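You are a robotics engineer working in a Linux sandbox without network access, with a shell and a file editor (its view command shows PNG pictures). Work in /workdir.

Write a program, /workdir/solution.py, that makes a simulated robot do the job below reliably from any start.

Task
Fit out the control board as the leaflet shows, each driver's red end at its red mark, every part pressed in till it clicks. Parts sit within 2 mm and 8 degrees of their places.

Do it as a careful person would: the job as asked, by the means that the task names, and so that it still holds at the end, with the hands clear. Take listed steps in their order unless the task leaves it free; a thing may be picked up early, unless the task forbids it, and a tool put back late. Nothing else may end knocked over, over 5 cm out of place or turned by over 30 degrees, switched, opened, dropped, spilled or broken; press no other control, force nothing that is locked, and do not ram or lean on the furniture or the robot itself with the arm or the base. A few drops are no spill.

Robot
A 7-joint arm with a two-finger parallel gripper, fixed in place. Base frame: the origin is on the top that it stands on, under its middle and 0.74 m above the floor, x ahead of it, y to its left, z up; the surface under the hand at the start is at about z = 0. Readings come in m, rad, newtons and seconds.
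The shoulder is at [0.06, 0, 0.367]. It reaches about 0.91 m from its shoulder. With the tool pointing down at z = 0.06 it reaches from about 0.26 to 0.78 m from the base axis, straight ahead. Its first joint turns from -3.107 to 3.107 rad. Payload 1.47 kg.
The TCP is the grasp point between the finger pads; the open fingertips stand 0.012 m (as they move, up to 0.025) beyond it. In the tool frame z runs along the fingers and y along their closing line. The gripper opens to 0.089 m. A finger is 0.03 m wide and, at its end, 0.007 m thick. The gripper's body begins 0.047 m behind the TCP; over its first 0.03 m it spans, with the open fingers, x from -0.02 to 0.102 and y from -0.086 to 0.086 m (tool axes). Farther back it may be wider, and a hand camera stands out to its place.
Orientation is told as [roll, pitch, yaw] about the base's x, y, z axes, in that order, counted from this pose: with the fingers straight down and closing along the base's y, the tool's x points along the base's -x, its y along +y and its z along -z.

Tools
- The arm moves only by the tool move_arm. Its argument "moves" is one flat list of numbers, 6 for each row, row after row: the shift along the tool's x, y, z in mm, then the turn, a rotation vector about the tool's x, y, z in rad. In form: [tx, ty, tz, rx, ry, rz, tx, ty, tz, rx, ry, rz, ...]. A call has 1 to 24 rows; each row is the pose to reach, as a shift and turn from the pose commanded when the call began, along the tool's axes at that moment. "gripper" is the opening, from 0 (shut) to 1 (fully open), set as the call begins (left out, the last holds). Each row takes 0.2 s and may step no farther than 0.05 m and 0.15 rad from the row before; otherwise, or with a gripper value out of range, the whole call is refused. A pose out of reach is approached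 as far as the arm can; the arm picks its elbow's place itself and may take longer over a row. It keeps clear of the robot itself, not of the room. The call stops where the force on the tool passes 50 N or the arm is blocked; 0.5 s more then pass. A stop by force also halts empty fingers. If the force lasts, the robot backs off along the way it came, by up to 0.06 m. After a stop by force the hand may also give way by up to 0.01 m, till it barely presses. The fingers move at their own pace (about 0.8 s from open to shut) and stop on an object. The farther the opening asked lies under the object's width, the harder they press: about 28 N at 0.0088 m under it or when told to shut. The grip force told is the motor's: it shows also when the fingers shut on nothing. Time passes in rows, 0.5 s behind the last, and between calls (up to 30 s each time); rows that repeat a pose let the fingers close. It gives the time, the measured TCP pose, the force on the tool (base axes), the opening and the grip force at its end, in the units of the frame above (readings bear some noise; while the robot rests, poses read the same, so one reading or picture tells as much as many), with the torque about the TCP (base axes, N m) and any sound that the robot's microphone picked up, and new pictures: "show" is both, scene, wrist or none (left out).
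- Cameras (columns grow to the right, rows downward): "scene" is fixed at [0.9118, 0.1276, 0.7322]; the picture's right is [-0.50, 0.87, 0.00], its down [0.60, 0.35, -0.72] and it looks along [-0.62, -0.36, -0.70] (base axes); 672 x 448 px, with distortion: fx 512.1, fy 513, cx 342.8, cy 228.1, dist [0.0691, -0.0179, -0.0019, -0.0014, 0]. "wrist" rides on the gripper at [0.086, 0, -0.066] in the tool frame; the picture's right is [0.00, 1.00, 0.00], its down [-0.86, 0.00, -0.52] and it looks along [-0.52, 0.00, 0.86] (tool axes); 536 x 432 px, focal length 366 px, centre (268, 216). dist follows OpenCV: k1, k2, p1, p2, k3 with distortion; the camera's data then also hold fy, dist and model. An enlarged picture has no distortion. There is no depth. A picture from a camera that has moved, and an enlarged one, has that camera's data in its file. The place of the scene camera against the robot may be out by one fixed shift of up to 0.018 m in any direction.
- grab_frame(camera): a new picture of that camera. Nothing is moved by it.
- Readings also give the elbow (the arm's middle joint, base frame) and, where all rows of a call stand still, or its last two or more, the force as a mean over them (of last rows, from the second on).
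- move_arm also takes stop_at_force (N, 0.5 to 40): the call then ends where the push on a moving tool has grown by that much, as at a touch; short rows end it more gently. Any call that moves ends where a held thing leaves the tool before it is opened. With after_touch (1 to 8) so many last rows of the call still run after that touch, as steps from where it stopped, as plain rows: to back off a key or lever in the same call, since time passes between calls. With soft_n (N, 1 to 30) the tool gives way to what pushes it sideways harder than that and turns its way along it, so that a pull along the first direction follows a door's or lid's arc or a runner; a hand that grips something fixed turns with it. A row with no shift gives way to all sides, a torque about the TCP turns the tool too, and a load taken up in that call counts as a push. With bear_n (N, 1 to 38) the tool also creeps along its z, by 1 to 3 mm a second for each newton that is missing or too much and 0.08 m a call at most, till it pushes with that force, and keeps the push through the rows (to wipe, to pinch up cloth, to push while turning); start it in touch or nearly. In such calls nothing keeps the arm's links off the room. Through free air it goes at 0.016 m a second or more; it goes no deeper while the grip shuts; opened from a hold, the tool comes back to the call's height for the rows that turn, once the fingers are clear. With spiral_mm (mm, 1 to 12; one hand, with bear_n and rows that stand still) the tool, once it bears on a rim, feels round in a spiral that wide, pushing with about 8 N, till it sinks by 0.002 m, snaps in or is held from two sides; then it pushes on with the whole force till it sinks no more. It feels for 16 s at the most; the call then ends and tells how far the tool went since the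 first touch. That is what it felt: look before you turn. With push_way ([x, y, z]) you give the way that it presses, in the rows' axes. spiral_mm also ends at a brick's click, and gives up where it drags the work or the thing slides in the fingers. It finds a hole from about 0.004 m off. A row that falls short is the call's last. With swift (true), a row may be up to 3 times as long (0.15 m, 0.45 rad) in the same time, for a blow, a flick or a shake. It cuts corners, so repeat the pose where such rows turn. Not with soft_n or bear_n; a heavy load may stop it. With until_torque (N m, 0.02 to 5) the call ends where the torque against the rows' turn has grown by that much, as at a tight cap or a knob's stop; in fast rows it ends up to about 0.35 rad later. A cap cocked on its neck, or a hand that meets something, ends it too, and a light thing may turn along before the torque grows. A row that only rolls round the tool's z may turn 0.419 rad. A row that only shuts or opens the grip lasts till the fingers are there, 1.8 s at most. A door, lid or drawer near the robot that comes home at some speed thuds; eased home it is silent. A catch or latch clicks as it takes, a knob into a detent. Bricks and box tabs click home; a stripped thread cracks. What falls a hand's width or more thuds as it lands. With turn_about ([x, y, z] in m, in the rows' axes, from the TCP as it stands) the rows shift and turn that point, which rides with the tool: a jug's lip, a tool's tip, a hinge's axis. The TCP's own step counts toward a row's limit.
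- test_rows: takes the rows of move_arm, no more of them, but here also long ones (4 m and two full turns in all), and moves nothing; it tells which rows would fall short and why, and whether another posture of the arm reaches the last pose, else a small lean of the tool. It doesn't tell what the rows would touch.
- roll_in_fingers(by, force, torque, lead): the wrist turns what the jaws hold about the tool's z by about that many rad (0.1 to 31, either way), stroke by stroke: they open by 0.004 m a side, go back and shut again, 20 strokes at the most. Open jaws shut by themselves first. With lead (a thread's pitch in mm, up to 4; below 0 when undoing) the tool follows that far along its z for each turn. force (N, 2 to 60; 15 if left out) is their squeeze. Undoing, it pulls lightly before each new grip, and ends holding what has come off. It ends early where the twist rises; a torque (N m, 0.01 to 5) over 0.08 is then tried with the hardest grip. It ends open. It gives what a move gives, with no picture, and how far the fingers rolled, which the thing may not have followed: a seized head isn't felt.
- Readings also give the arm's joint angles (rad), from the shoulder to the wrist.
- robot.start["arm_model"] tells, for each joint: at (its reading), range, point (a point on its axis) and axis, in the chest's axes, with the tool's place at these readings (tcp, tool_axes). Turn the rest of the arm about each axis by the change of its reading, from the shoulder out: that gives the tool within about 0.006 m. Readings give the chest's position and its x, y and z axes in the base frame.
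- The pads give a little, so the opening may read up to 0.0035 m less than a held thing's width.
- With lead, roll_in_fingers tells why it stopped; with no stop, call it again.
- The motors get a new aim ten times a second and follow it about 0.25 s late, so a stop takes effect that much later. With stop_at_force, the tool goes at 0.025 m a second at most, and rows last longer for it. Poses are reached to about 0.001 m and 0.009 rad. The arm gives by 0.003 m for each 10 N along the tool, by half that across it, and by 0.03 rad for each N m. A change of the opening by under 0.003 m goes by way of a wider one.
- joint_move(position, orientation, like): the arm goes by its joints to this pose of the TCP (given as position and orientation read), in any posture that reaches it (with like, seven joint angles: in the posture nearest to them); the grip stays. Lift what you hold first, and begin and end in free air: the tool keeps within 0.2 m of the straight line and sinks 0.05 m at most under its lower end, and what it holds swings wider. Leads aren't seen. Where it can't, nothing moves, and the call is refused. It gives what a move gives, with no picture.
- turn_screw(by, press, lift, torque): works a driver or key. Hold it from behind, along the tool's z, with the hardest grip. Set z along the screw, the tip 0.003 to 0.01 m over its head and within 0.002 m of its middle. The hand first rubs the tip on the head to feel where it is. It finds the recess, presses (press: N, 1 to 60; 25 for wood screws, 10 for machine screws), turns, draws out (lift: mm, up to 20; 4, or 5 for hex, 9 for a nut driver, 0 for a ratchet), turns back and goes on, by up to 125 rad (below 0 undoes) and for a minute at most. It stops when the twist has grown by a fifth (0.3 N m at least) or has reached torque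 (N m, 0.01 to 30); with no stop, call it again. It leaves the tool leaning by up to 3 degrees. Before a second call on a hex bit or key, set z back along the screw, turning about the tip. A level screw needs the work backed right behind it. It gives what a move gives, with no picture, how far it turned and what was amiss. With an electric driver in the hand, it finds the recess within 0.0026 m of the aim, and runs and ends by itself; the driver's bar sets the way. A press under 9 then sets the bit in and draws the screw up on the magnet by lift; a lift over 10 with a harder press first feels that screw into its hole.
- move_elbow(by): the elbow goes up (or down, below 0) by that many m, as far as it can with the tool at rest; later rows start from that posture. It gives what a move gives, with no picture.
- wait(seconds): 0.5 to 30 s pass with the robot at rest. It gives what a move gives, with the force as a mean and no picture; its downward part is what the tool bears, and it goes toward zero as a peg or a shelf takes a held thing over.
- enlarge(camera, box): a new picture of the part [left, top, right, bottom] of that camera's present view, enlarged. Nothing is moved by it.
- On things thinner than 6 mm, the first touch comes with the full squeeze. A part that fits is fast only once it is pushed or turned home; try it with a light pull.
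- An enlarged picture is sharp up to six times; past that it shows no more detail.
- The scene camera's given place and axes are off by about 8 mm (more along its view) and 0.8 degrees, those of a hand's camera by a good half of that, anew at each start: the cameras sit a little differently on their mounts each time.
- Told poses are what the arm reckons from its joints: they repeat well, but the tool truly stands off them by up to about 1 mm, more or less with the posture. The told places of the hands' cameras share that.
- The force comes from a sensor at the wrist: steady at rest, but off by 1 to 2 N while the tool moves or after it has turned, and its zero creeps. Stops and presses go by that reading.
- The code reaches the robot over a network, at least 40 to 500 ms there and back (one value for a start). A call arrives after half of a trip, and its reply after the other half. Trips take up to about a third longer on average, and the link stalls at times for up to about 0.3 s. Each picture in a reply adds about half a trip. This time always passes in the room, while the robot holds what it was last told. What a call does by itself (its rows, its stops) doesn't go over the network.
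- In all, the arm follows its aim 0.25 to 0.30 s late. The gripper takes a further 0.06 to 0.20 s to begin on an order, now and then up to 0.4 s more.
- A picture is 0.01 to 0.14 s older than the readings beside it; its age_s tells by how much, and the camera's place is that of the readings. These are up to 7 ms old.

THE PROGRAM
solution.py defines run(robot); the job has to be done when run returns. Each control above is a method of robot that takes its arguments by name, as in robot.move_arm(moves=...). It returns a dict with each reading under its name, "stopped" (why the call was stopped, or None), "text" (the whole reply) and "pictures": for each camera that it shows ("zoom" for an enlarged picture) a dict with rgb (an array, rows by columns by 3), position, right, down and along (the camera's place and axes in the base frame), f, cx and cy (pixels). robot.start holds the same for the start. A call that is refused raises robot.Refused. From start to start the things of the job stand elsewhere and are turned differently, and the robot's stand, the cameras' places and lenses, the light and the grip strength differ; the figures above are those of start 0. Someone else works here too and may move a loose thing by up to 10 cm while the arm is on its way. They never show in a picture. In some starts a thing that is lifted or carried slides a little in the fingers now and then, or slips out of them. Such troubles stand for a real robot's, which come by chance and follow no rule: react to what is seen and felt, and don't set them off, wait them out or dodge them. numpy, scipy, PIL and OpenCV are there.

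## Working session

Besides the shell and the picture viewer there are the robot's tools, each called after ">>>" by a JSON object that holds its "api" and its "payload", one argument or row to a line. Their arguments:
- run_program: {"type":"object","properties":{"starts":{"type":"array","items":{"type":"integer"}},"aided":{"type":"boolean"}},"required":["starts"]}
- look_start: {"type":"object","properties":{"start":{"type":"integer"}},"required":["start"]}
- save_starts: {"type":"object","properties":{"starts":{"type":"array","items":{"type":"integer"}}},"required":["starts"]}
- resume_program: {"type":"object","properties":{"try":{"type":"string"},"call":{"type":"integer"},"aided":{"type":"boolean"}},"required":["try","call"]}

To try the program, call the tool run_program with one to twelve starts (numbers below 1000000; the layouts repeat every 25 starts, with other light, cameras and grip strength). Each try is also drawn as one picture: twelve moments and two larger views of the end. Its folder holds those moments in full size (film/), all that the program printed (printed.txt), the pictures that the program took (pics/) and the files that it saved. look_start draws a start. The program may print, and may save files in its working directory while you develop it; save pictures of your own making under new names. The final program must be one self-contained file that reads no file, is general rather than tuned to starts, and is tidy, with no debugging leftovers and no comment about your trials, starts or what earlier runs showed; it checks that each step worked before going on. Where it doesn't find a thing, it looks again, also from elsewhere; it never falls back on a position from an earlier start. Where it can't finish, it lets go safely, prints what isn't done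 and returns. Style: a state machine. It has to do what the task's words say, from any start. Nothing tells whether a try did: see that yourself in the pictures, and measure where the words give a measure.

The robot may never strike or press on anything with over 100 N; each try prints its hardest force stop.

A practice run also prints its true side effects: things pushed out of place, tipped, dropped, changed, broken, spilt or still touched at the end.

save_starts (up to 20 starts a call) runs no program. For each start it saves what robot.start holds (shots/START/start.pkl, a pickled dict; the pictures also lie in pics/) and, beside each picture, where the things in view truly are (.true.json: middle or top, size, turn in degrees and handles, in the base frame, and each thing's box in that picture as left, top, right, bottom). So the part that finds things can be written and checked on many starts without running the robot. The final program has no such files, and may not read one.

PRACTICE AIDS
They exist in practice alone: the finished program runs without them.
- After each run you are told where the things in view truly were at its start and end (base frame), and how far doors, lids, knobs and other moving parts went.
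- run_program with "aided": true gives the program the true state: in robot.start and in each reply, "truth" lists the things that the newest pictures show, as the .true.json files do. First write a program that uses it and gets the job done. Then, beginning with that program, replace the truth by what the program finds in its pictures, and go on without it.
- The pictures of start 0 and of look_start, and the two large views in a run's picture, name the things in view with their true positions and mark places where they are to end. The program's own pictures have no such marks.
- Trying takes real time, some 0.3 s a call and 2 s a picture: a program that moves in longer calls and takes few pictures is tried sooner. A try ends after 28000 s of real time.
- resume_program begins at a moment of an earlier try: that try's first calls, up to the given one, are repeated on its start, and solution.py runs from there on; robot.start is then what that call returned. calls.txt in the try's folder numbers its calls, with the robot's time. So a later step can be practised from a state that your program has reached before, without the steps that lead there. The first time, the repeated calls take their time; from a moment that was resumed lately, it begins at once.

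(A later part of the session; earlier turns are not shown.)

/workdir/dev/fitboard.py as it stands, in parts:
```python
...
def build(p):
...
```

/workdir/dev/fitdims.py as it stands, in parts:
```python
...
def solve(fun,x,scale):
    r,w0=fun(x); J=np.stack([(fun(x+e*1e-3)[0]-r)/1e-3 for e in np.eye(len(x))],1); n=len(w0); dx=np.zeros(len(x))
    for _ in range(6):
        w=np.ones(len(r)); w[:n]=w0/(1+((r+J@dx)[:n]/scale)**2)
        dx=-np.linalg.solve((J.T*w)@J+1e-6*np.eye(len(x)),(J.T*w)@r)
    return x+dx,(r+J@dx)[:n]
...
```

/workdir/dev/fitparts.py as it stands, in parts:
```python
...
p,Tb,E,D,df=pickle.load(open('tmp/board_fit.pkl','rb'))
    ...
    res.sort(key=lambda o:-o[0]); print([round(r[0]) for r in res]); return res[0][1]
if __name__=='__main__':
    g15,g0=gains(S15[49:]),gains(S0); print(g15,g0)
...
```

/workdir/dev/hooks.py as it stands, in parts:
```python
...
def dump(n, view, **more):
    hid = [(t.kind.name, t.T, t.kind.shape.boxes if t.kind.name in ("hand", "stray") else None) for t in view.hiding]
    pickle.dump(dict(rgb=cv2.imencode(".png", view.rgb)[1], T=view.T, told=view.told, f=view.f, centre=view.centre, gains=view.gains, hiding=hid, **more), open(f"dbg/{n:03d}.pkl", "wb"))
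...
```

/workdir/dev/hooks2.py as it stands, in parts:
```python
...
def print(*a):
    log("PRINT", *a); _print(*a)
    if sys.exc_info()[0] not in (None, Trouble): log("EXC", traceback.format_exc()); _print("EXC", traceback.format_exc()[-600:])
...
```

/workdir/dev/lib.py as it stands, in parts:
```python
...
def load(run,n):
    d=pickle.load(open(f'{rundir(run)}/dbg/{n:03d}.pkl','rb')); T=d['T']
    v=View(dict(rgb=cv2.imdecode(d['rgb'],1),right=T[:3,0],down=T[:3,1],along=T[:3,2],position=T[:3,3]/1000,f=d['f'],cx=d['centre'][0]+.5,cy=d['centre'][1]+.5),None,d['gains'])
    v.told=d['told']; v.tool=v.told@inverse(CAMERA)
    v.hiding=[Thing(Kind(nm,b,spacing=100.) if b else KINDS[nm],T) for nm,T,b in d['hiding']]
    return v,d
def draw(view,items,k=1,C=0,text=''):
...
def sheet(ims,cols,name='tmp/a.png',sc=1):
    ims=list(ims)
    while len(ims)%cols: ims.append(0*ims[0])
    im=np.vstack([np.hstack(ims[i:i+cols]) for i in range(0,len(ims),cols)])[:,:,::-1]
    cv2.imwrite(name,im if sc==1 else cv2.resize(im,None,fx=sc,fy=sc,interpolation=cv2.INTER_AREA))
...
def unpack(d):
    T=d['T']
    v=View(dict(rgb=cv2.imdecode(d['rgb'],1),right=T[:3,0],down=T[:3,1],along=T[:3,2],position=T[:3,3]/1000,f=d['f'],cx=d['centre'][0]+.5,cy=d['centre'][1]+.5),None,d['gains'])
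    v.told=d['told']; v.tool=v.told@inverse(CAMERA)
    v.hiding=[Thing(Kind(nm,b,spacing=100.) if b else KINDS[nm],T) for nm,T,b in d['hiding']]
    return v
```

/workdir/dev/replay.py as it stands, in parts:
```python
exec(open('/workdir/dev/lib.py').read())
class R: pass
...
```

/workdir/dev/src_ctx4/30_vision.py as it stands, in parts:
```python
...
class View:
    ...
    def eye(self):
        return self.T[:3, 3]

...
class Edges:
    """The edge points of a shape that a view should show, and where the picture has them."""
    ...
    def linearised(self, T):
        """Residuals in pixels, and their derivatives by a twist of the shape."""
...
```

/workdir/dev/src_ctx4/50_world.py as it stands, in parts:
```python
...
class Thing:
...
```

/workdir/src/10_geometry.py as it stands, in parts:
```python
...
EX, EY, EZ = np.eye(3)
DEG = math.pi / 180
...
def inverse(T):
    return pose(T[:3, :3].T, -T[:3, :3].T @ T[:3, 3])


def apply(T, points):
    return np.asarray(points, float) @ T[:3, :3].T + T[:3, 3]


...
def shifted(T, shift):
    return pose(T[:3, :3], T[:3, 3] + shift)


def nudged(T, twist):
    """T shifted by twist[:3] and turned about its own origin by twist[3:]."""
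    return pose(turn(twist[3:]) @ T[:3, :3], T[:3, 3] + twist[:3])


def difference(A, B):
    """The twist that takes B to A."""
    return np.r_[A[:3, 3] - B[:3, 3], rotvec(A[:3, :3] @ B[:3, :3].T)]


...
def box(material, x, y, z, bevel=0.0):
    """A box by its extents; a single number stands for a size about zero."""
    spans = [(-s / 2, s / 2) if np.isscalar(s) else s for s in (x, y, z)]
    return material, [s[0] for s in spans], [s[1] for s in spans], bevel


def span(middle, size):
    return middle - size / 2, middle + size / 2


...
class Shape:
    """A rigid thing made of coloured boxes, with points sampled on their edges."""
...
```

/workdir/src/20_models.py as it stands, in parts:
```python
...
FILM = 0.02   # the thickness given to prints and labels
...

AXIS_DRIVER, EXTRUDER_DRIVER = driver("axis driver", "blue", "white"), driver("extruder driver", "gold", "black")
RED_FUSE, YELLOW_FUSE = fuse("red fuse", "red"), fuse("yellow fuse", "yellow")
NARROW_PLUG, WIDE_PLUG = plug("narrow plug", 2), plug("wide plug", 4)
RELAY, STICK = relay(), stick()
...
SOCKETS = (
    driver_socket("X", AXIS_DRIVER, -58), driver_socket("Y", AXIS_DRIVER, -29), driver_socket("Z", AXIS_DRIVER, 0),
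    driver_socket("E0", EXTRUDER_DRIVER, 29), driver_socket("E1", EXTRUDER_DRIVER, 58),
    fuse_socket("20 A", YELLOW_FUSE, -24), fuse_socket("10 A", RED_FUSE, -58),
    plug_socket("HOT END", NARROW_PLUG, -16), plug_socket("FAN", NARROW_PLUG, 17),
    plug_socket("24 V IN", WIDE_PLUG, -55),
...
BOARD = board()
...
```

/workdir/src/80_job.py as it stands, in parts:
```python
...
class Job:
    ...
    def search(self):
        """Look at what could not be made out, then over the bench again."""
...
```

View /workdir/tmp/a.png

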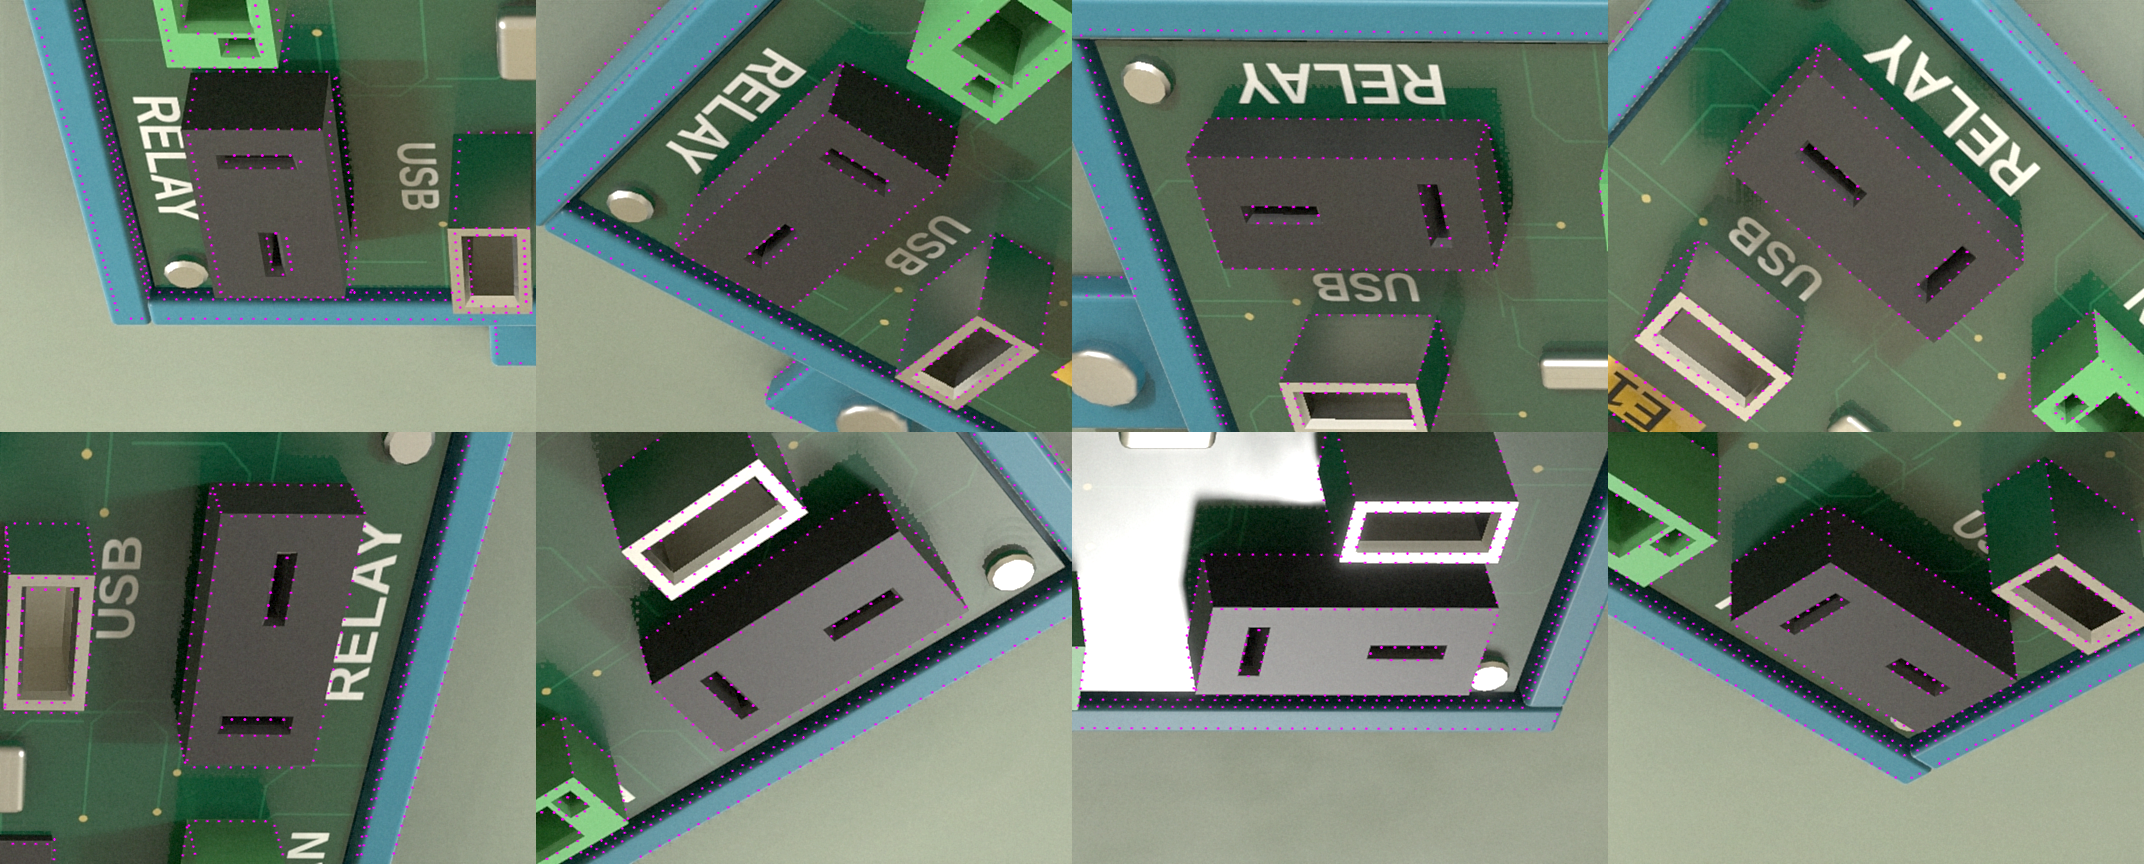

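```bash
cd /workdir; export OMP_NUM_THREADS=1 OPENBLAS_NUM_THREADS=1; cat >> dev/lib.py <<'E'
def fitshared(build,P0,groups,reaches=(1.5,1,.7,.5,.35,.25,.25),sig=1.0,vs=0.2,spacing=0.7):
    """groups: [T, views]; shared pose per group, small shift per view"""
    keys=list(P0); p0=np.array([P0[k] for k in keys],float); p=p0.copy(); n=len(p); mk=lambda p:build(type('o',(),dict(zip(keys,p))))
    Ts=[g[0] for g in groups]; S=[np.zeros((len(g[1]),3)) for g in groups]; N=n+6*len(groups)+3*sum(len(s) for s in S)
    for reach in reaches:
      for it in range(2):
        sh=Shape(mk(p),spacing); H=np.eye(N)*1e-3; g=np.zeros(N); H[:n,:n]=np.eye(n)/sig**2; g[:n]=(p-p0)/sig**2; dlo=[];dhi=[];db=[]
        for i in range(n):
            q=p.copy(); q[i]+=1e-3; B=mk(q); dlo.append((np.array([b[1] for b in B])-sh.lo)/1e-3); dhi.append((np.array([b[2] for b in B])-sh.hi)/1e-3); db.append((np.array([b[3] for b in B])-sh.bevel)/1e-3)
        dlo,dhi,db=map(np.array,(dlo,dhi,db)); o=n+6*len(groups); idx=[]
        for k,(_,views) in enumerate(groups):
            for j,v in enumerate(views):
                H[o:o+3,o:o+3]+=np.eye(3)/vs**2; g[o:o+3]+=S[k][j]/vs**2; T=shifted(Ts[k],S[k][j]); e=Edges(sh,T,v,2000); idx.append((k,j,o)); o+=3
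                if len(e.index)<6: continue
                e.search(T,reach); r,J=e.linearised(T); b=sh.edge_box[e.index]; s=sh.share[e.index]
                Jd=np.einsum('pnk,nk->np',dlo[:,b]*(1-s)+dhi[:,b]*s+e.rounding*db[:,b,None],J[:,:3]@T[:3,:3]); w=0.1*e.weight/(max(e.reach/4,.5)**2+r**2)
                A=np.c_[Jd,J,J[:,:3]]; ix=np.r_[:n,n+6*k:n+6*k+6,o-3:o]; H[np.ix_(ix,ix)]+=(A.T*w)@A; g[ix]+=(A.T*w)@r
        d=-np.linalg.solve(H,g); p=p+d[:n]; Ts=[nudged(T,d[n+6*k:n+6*k+6]) for k,T in enumerate(Ts)]
        for k,j,o in idx: S[k][j]+=d[o:o+3]
    print({k:(round(float(a),2),round(float(s),2)) for k,a,s in zip(keys,p,np.sqrt(np.diag(np.linalg.inv(H))))}); print('view shifts rms',np.concatenate(S).std(0),'lowest',[round(apply(T,sh.corners.reshape(-1,3))[:,2].min(),2) for T in Ts])
    return Shape(mk(p),spacing),Ts,S
def partgroups(name):
    return [[T,[unpack(v) for v in vs]] for f in sorted(glob.glob('/workdir/runs/018*/parts.pkl')) for k,T,vs in pickle.load(open(f,'rb')) if k==name]
E
cat > tmp/t.py <<'E'
exec(open('/workdir/dev/lib.py').read())
G=partgroups('relay')
def b(p): return [box("orange",p.L,p.W,(0,p.H),p.b),box("metal",span(p.x1,0.8),p.w1,(-p.f,0)),box("metal",span(p.x2,p.w2),0.8,(-p.f,0)),box("black",span(p.mx,p.ml),p.mw,(p.H,p.H+FILM))]
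sh,Ts,S=fitshared(b,dict(L=29,W=12.9,H=16.85,b=.45,x1=-10,w1=6.5,x2=7,w2=6.5,f=6.1,mx=9.5,ml=4.7,mw=8.8),G)
sheet([draw(v,[(sh,shifted(Ts[0],s))],1) for v,s in zip(G[0][1],S[0])],4)
E
python3 tmp/t.py
```

```text
{'L': (29.02, 0.03), 'W': (13.09, 0.02), 'H': (17.34, 0.04), 'b': (1.0, 0.04), 'x1': (-10.0, 1.0), 'w1': (6.57, 0.77), 'x2': (7.0, 1.0), 'w2': (6.5, 1.0), 'f': (6.18, 0.72), 'mx': (9.57, 0.02), 'ml': (4.75, 0.01), 'mw': (8.92, 0.02)}
view shifts rms [0.11 0.11 0.09] lowest [np.float64(-0.61), np.float64(-0.99), np.float64(-1.19)]
```

View /workdir/tmp/a.png

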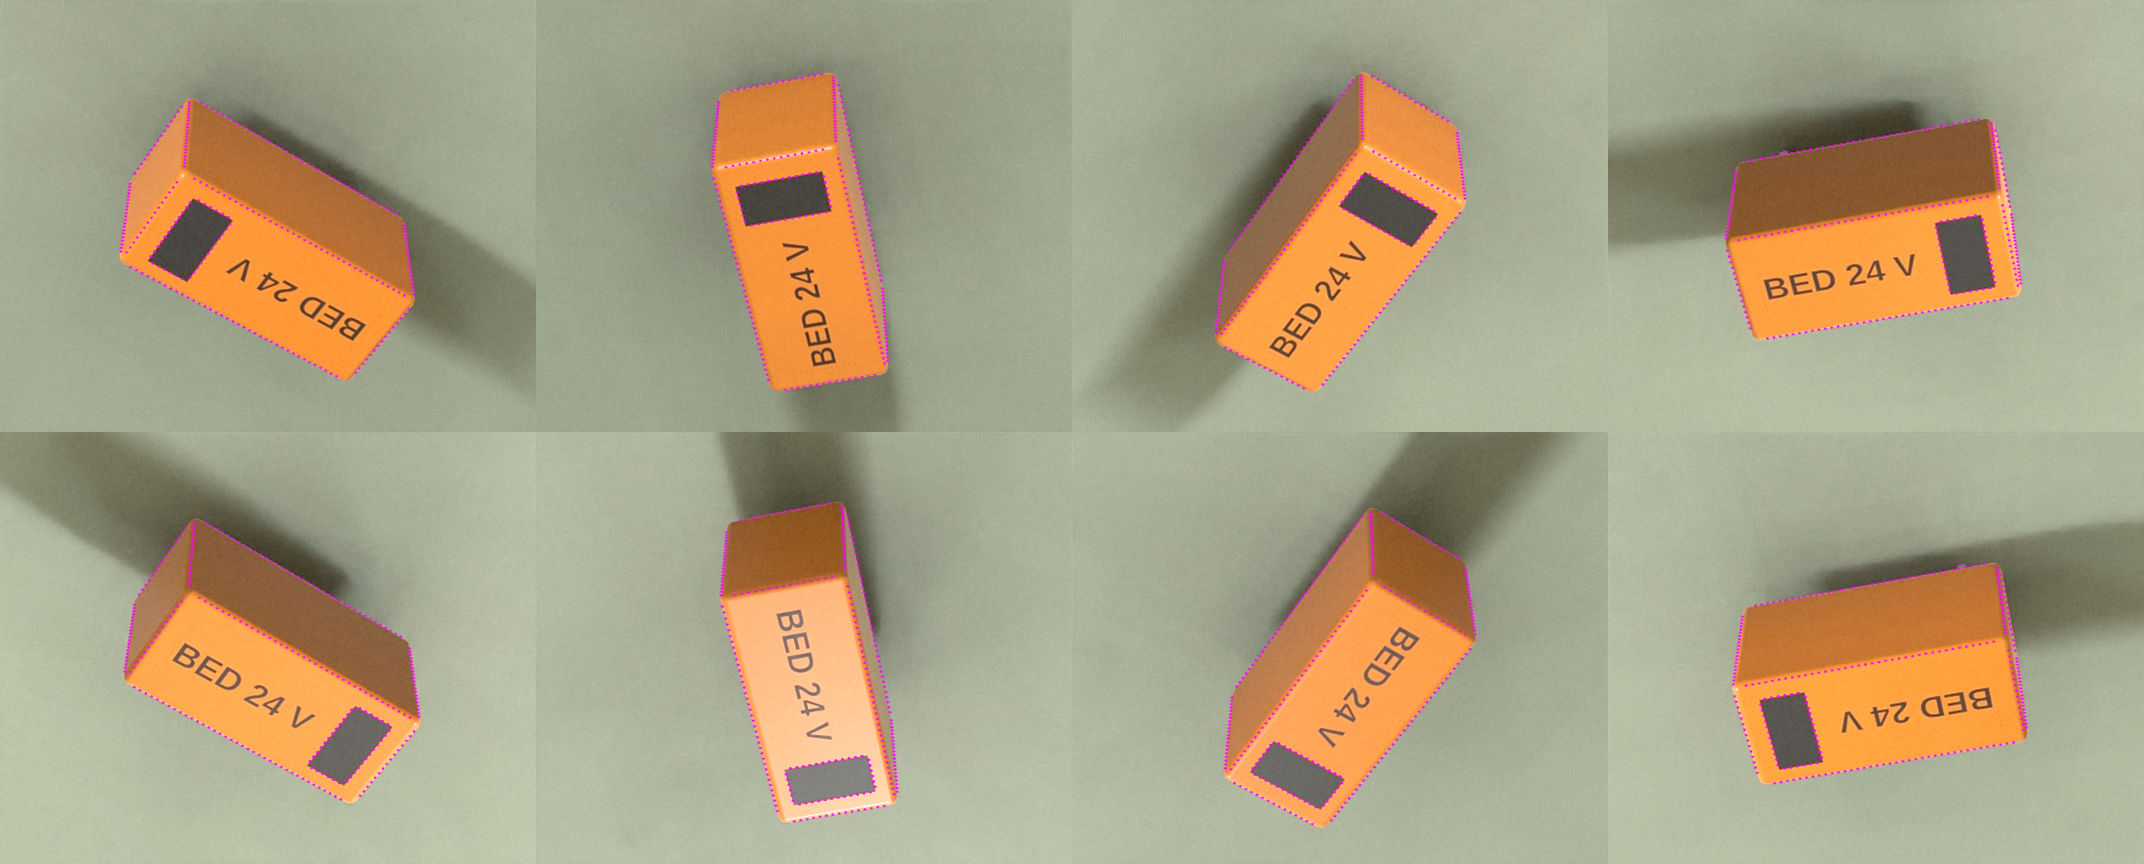

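```bash
cd /workdir; export OMP_NUM_THREADS=1 OPENBLAS_NUM_THREADS=1; cat > tmp/t.py <<'E'
exec(open('/workdir/dev/lib.py').read())
def relay_b(p): return [box("orange",p.L,p.W,(0,p.H),p.b),box("metal",span(p.x1,0.8),p.w1,(-p.f,0)),box("metal",span(p.x2,p.w2),0.8,(-p.f,0)),box("black",span(p.mx,p.ml),p.mw,(p.H,p.H+p.mh))]
def stick_b(p): return [box("purple",p.L,p.W,(0,p.H),p.b),box("metal",p.l,p.w,(-p.f,0))]
def plug_b(poles):
  def b(p):
    half=p.h0+2.54*poles
    B=[box("green",2*half,(p.y0,p.y1),(0,p.H),p.b),box("green",(1.04-half,half-3.8),5.92,(-7.9,0),0.3),box("green",(half-1.68,half-0.19),(0.9,3.1),(-7.9,0),0.3)]
    for x in (np.arange(poles)-(poles-1)/2)*p.pitch:
        B.append(box("black",span(x,p.tw),span(p.ty,p.tl),(p.H,p.H+p.th))); B.append(box("metal",span(x,p.fw),(p.y0-FILM,p.y0),span(p.fz,p.fh)))
    return B
  return b
def fuse_b(c): return lambda p:[box(c,p.L,p.W,(0,p.H1),p.b),box(c,p.L2,p.W2,(p.H1,p.H),p.b),box("metal",span(-p.x,p.w),0.7,(-p.f,0)),box("metal",span(p.x,p.w),0.7,(-p.f,0))]
def drv_b(sink,pcb):
  def b(p):
    B=[box(sink,p.sw,(p.s0,p.s1),(p.z2,p.z3)),box(pcb,p.W,(-p.L/2,p.r),(p.z1,p.z2),0.15),box("red",p.W,(p.r,p.L/2),(p.z1,p.z2+p.rh),0.15)]
    B+=[box(sink,p.sw,span((p.s0+p.s1)/2+(k-2.5)*p.fp,p.ft),(p.z3,p.H),0.1) for k in range(6)]
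    for x in (-6.35,6.35):
        B.append(box("black",span(x,2.5),p.L,(0,p.z1),0.15)); B+=[box("gold",span(x,0.72),span((k-3.5)*2.54,0.72),(-p.f,0)) for k in range(8)]
    return B
  return b
PL=dict(h0=1.5,y0=-8.08,y1=6.97,H=12,b=.6,pitch=5.08,tw=3.3,ty=1.1,tl=4.5,th=.1,fw=3.2,fz=7,fh=3.2)
FU=dict(L=18.95,L2=18.95,W=4.33,W2=5.27,H1=10,H=12.2,b=.4,x=4.62,w=5.2,f=6.5)
DR=dict(sw=11,s0=-8.6,s1=5.35,z1=2.5,z2=4.1,z3=6,W=15.2,L=20.3,r=6.6,rh=0,fp=2.59,ft=1,H=17.2,f=6.1)
M={'relay':(relay_b,dict(L=29,W=13,H=17,b=1,x1=-10,w1=6.5,x2=7,w2=6.5,f=6.1,mx=9.5,ml=4.7,mw=8.9,mh=.2)),'stick':(stick_b,dict(L=17.7,W=8.85,H=34,b=2,l=12,w=4.5,f=10)),
 'narrow plug':(plug_b(2),PL),'wide plug':(plug_b(4),PL),'red fuse':(fuse_b('red'),FU),'yellow fuse':(fuse_b('yellow'),FU),'extruder driver':(drv_b('gold','black'),DR),'axis driver':(drv_b('blue','white'),DR)}
F=pickle.load(open('runs/018_start3/full.pkl','rb')); VS=[{k:unpack(v) for k,v in r.items()} for r in F['views']]
if __name__=='__main__':
 for name in sys.argv[1:]:
    G=partgroups(name); sos=[so for so in SOCKETS if so.kind.name==name and any(so.name in r for r in VS)]; n0=len(G)
    for so in sos:
        vs=[r[so.name] for r in VS if so.name in r]
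        for v in vs: v.hiding=v.hiding+[Thing(BOARD,shifted(F['board'],-.3*EZ))]+[Thing(o.kind,F['seated'][o.name]) for o in SOCKETS if o is not so]
        G.append([F['seated'][so.name],vs])
    print('==',name,[len(g[1]) for g in G]); sh,Ts,S=fitshared(*M[name],G)
    for so,T in zip(sos,Ts[n0:]):
        d=difference(inverse(F['board'])@T,inverse(F['board'])@F['seated'][so.name]); print('  seat',so.name,d[:3],d[3:]/DEG)
    sheet([draw(v,[(sh,shifted(T,s))],1,400) for g,T,SS in list(zip(G,Ts,S))[::max(len(G)-1,1)] for v,s in list(zip(g[1],SS))[:5]],5,'tmp/f_%s.png'%name.replace(' ','_'))
E
(python3 tmp/t.py relay stick 'narrow plug' 'wide plug' > tmp/o1.txt &  python3 tmp/t.py 'red fuse' 'yellow fuse' 'extruder driver' 'axis driver' > tmp/o2.txt; wait); cat tmp/o1.txt tmp/o2.txt | sed 's/np.float64//g'; cp tmp/t.py dev/fitparts.py
```

```text
== relay [8, 8, 8, 12]
{'L': (29.07, 0.02), 'W': (13.11, 0.02), 'H': (17.3, 0.03), 'b': (1.02, 0.04), 'x1': (-10.0, 1.0), 'w1': (6.58, 0.77), 'x2': (7.0, 1.0), 'w2': (6.5, 1.0), 'f': (6.19, 0.73), 'mx': (9.58, 0.01), 'ml': (4.74, 0.01), 'mw': (8.91, 0.02), 'mh': (0.05, 0.02)}
view shifts rms [0.12 0.11 0.09] lowest [(-0.56), (-1.04), (-1.2), (11.99)]
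  seat RELAY [ 0.03 -0.04 -0.27] [-0.08 -0.16 -0.23]
== stick [8, 8, 8, 12]
{'L': (17.84, 0.02), 'W': (8.79, 0.02), 'H': (33.73, 0.05), 'b': (1.86, 0.04), 'l': (12.72, 0.19), 'w': (5.65, 0.08), 'f': (11.2, 0.15)}
view shifts rms [0.13 0.13 0.07] lowest [(3.85), (3.35), (14.32), (12.26)]
  seat USB [-0.36 -0.2   0.02] [ 0.09 -0.51 -0.68]
== narrow plug [8, 8, 8, 12, 12]
{'h0': (1.51, 0.01), 'y0': (-7.97, 0.03), 'y1': (7.08, 0.03), 'H': (12.1, 0.03), 'b': (0.55, 0.03), 'pitch': (5.07, 0.01), 'tw': (3.29, 0.01), 'ty': (1.27, 0.04), 'tl': (4.5, 0.01), 'th': (0.02, 0.02), 'fw': (3.35, 0.04), 'fz': (7.05, 0.06), 'fh': (3.47, 0.08)}
view shifts rms [0.11 0.13 0.06] lowest [(-0.59), (-1.24), (-1.13), (13.3), (13.34)]
  seat HOT END [ 0.11 -0.14 -0.28] [ 0.02 -0.17 -0.11]
  seat FAN [ 0.04 -0.19 -0.24] [ 0.32 -0.22 -0.23]
== wide plug [8, 8, 0, 12]
{'h0': (1.51, 0.01), 'y0': (-7.93, 0.03), 'y1': (7.14, 0.03), 'H': (12.08, 0.04), 'b': (0.56, 0.03), 'pitch': (5.07, 0.0), 'tw': (3.29, 0.01), 'ty': (1.3, 0.04), 'tl': (4.49, 0.01), 'th': (0.03, 0.02), 'fw': (3.34, 0.04), 'fz': (7.07, 0.05), 'fh': (3.5, 0.07)}
view shifts rms [0.1  0.1  0.07] lowest [(-0.6), (-0.8), (-0.06), (13.29)]
  seat 24 V IN [ 0.14 -0.2  -0.2 ] [-0.   -0.43  0.14]
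== red fuse [8, 8, 8, 12]
{'L': (19.01, 0.03), 'L2': (19.05, 0.04), 'W': (4.06, 0.04), 'W2': (5.27, 0.03), 'H1': (10.29, 0.04), 'H': (12.29, 0.03), 'b': (0.49, 0.05), 'x': (4.64, 0.01), 'w': (5.24, 0.03), 'f': (6.5, 0.03)}
view shifts rms [0.14 0.11 0.06] lowest [(-0.41), (-0.79), (-0.71), (13.56)]
  seat 10 A [-0.26 -0.   -0.32] [-0.86 -0.26  0.04]
== yellow fuse [8, 8, 12]
{'L': (19.03, 0.03), 'L2': (19.14, 0.04), 'W': (4.05, 0.04), 'W2': (5.31, 0.03), 'H1': (10.33, 0.06), 'H': (12.32, 0.03), 'b': (0.47, 0.05), 'x': (4.64, 0.02), 'w': (5.24, 0.04), 'f': (6.5, 0.04)}
view shifts rms [0.1  0.11 0.06] lowest [(4.24), (-1.03), (13.54)]
  seat 20 A [-0.03  0.01 -0.39] [-0.45 -0.01 -0.03]
== extruder driver [8, 8, 8, 12]
{'sw': (10.99, 0.01), 's0': (-8.62, 0.02), 's1': (5.38, 0.02), 'z1': (2.33, 0.04), 'z2': (4.02, 0.03), 'z3': (6.14, 0.06), 'W': (15.19, 0.02), 'L': (20.37, 0.02), 'r': (6.58, 0.01), 'rh': (0.06, 0.04), 'fp': (2.6, 0.0), 'ft': (1.06, 0.01), 'H': (16.92, 0.03), 'f': (6.06, 0.05)}
view shifts rms [0.12 0.13 0.09] lowest [(-0.12), (-2.41), (-0.81), (13.0)]
  seat E1 [ 0.07 -0.13  0.16] [ 0.02 -0.03  0.17]
== axis driver [12, 12]
{'sw': (10.96, 0.01), 's0': (-8.58, 0.02), 's1': (5.36, 0.02), 'z1': (2.4, 0.05), 'z2': (4.02, 0.06), 'z3': (6.27, 0.08), 'W': (15.3, 0.02), 'L': (20.51, 0.02), 'r': (6.62, 0.02), 'rh': (-0.02, 0.04), 'fp': (2.59, 0.0), 'ft': (1.09, 0.01), 'H': (16.92, 0.06), 'f': (6.1, 1.0)}
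view shifts rms [0.14 0.11 0.1 ] lowest [(12.88), (12.93)]
  seat X [ 0.16 -0.12  0.16] [-0.03  0.09  0.34]
  seat Z [ 0.13 -0.14  0.17] [-0.08  0.03 -0.29]
```

```bash
cd /workdir; export OMP_NUM_THREADS=1 OPENBLAS_NUM_THREADS=1; cat > dev/fitboard.py <<'E'
exec(open('/workdir/dev/lib.py').read())
def b(p):
    P=10.8; B=[box("pcb",162.8,106.8,(p.fb,P)),box("black",span(p.cx,p.cw),span(p.cy,p.cw),(p.fb,P+p.ch))]
    def so(x,y,size,mat,holes,sb=0):
        top=P+size[2]; return [box(mat,span(x,size[0]),span(y-sb,size[1]),(P,top))]+[box("hole",span(x+dx,w),span(y+dy,d),(top,top+FILM)) for dx,dy,w,d in holes]
    for k,x in enumerate(range(-58,59,29)):
        B+=so(x,p.dy,(p.dw,p.dl,p.dh),"black",[(dx,0,p.dhw,p.dhl) for dx in(-6.35,6.35)],p.dsb)
        B+=[box("blue" if k<3 else "yellow",span(x,18.1),(p.l0,p.l1),(P,P+FILM)),box("red",span(x,18),(p.r0,p.r1),(P,P+p.rh))]
    for x,c in((p.f1,"yellow"),(p.f2,"red")): B+=so(x,p.fy,(p.fl,p.fw,p.fh),"black",[(0,0,p.fhl,p.fhw)])+[box(c,span(x,18.1),(p.l2,p.l3),(P,P+FILM))]
    for x,n in((p.p1,2),(p.p2,2),(p.p3,4)):
        half=1.5+2.54*n; B+=so(x,p.py,(2*half+p.pl,p.pw,p.ph),"green",[(p.phx,0,2*half-p.phl,p.phw),(half-p.kx,p.ky,p.kl,p.kw)])
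    B+=so(p.rx,p.ry,(p.rl,p.rw,p.rz),"black",[(p.rx1,0,p.rhw,p.rhl),(p.rx2,0,p.rhl,p.rhw)])+so(p.ux,p.uy,(p.ul,p.uw,p.uh),"metal",[(0,0,p.uhl,p.uhw)])
    for s in(-1,1): B+=[box("teal",p.L,span(s*(p.W-p.t)/2,p.t),(p.fb,P+p.rim),p.bev),box("teal",span(s*(p.L-p.t)/2,p.t),p.W-2*p.t,(p.fb,P+p.rim),p.bev),box("teal",span(s*97,p.el),p.ew,(p.fb,p.ear),p.bev)]
    return B
P0=dict(fb=0,cx=16,cy=-5.9,cw=14,ch=1.5,dy=27.25,dw=18.1,dl=24.1,dh=8.3,dhw=2.35,dhl=20.9,dsb=.45,l0=7.55,l1=14.75,r0=38.85,r1=44.75,rh=2.8,f1=-24,f2=-58,fy=-5.86,fl=22.1,fw=9.25,fh=9.9,fhl=16,fhw=2,l2=-18.36,l3=-11.19,
 p1=-16,p2=17,p3=-55,py=-35.74,pl=4.3,pw=11.13,ph=10.96,phx=-1.39,phl=3.32,phw=7.17,kx=.88,ky=1.8,kl=2.85,kw=3.4,rx=55,ry=-34.8,rl=31.1,rw=15,rz=7.9,rx1=-10,rx2=7,rhw=2.2,rhl=8,ux=58,uy=-9.72,ul=16.1,uw=8.9,uh=12.9,uhl=13.5,uhw=6,L=172,W=116,t=4.6,rim=1.1,bev=.7,el=22,ew=23.8,ear=4.3)
G=[]
for s in sys.argv[1:]:
    D=pickle.load(open(f'runs/018_start{s}/empty.pkl','rb'))
    for r in D['views']: G.append([D['board'],[unpack(v) for v in r.values()]])
sh,Ts,S=fitshared(b,P0,G,reaches=(1.2,.6,.35),vs=0.02,spacing=1.0)
pickle.dump((sh.boxes,Ts),open(f'tmp/boardfit{sys.argv[1]}.pkl','wb'))
E
(timeout 560 python3 dev/fitboard.py 11 > tmp/o1.txt & timeout 560 python3 dev/fitboard.py 8 > tmp/o2.txt; wait); cat tmp/o1.txt tmp/o2.txt | sed "s/np.float64//g; s/, 0\.0[0-9]*)/)/g; s/[(')]//g"
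```

```text
{fb: 0.42, cx: 16.0, cy: -6.03, cw: 13.96, ch: 1.36, dy: 26.99, dw: 18.07, dl: 23.25, dh: 8.37, dhw: 2.35, dhl: 19.79, dsb: -0.03, l0: 7.36, l1: 14.48, r0: 38.68, r1: 44.57, rh: 2.7, f1: -23.98, f2: -58.01, fy: -5.98, fl: 22.06, fw: 9.09, fh: 9.87, fhl: 15.97, fhw: 2.33, l2: -18.56, l3: -11.43, p1: -16.0, p2: 17.0, p3: -54.99, py: -35.96, pl: 4.27, pw: 11.1, ph: 10.93, phx: -1.4, phl: 3.29, phw: 7.36, kx: 0.91, ky: 1.98, kl: 2.9, kw: 3.83, rx: 54.99, ry: -34.96, rl: 31.05, rw: 15.08, rz: 7.91, rx1: -10.06, rx2: 6.94, rhw: 2.26, rhl: 8.4, ux: 57.99, uy: -9.96, ul: 16.07, uw: 8.9, uh: 12.91, uhl: 13.52, uhw: 6.02, L: 171.83, W: 115.87, t: 4.97, rim: 1.71, bev: 0.55, el: 22.03, 0.14, ew: 23.85, ear: 4.35}
view shifts rms [0.02 0.01 0.01] lowest [0.65, 0.09, -0.06, 0.05, 0.09, 0.13, 0.33, 0.53, 0.92, 0.66, 0.25, 0.33]
{fb: 0.04, cx: 16.01, cy: -5.95, cw: 13.95, ch: 1.33, dy: 27.04, dw: 18.07, dl: 24.17, dh: 8.34, dhw: 2.32, dhl: 19.8, dsb: 0.44, l0: 7.4, l1: 14.5, r0: 38.71, r1: 44.58, rh: 2.68, f1: -23.96, f2: -58.02, fy: -5.95, fl: 22.08, fw: 9.08, fh: 9.85, fhl: 15.96, fhw: 2.21, l2: -18.52, l3: -11.42, p1: -15.98, p2: 17.02, p3: -54.98, py: -35.94, pl: 4.26, pw: 11.09, ph: 10.94, phx: -1.42, phl: 3.29, phw: 7.41, kx: 0.91, ky: 1.99, kl: 2.89, kw: 3.87, rx: 55.0, ry: -34.93, rl: 31.05, rw: 15.06, rz: 7.93, rx1: -10.02, rx2: 6.96, rhw: 2.37, rhl: 8.48, ux: 58.0, uy: -9.92, ul: 16.05, uw: 8.89, uh: 12.92, uhl: 13.54, uhw: 6.03, L: 171.84, W: 115.9, t: 4.91, rim: 1.61, bev: 0.45, el: 21.95, 0.15, ew: 23.83, ear: 4.29}
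view shifts rms [0.01 0.01 0.01] lowest [-0.84, -0.77, -0.7, -0.79, -0.89, -0.87, -0.87, -0.89, -0.75, -0.77, -0.68, -0.75]
```

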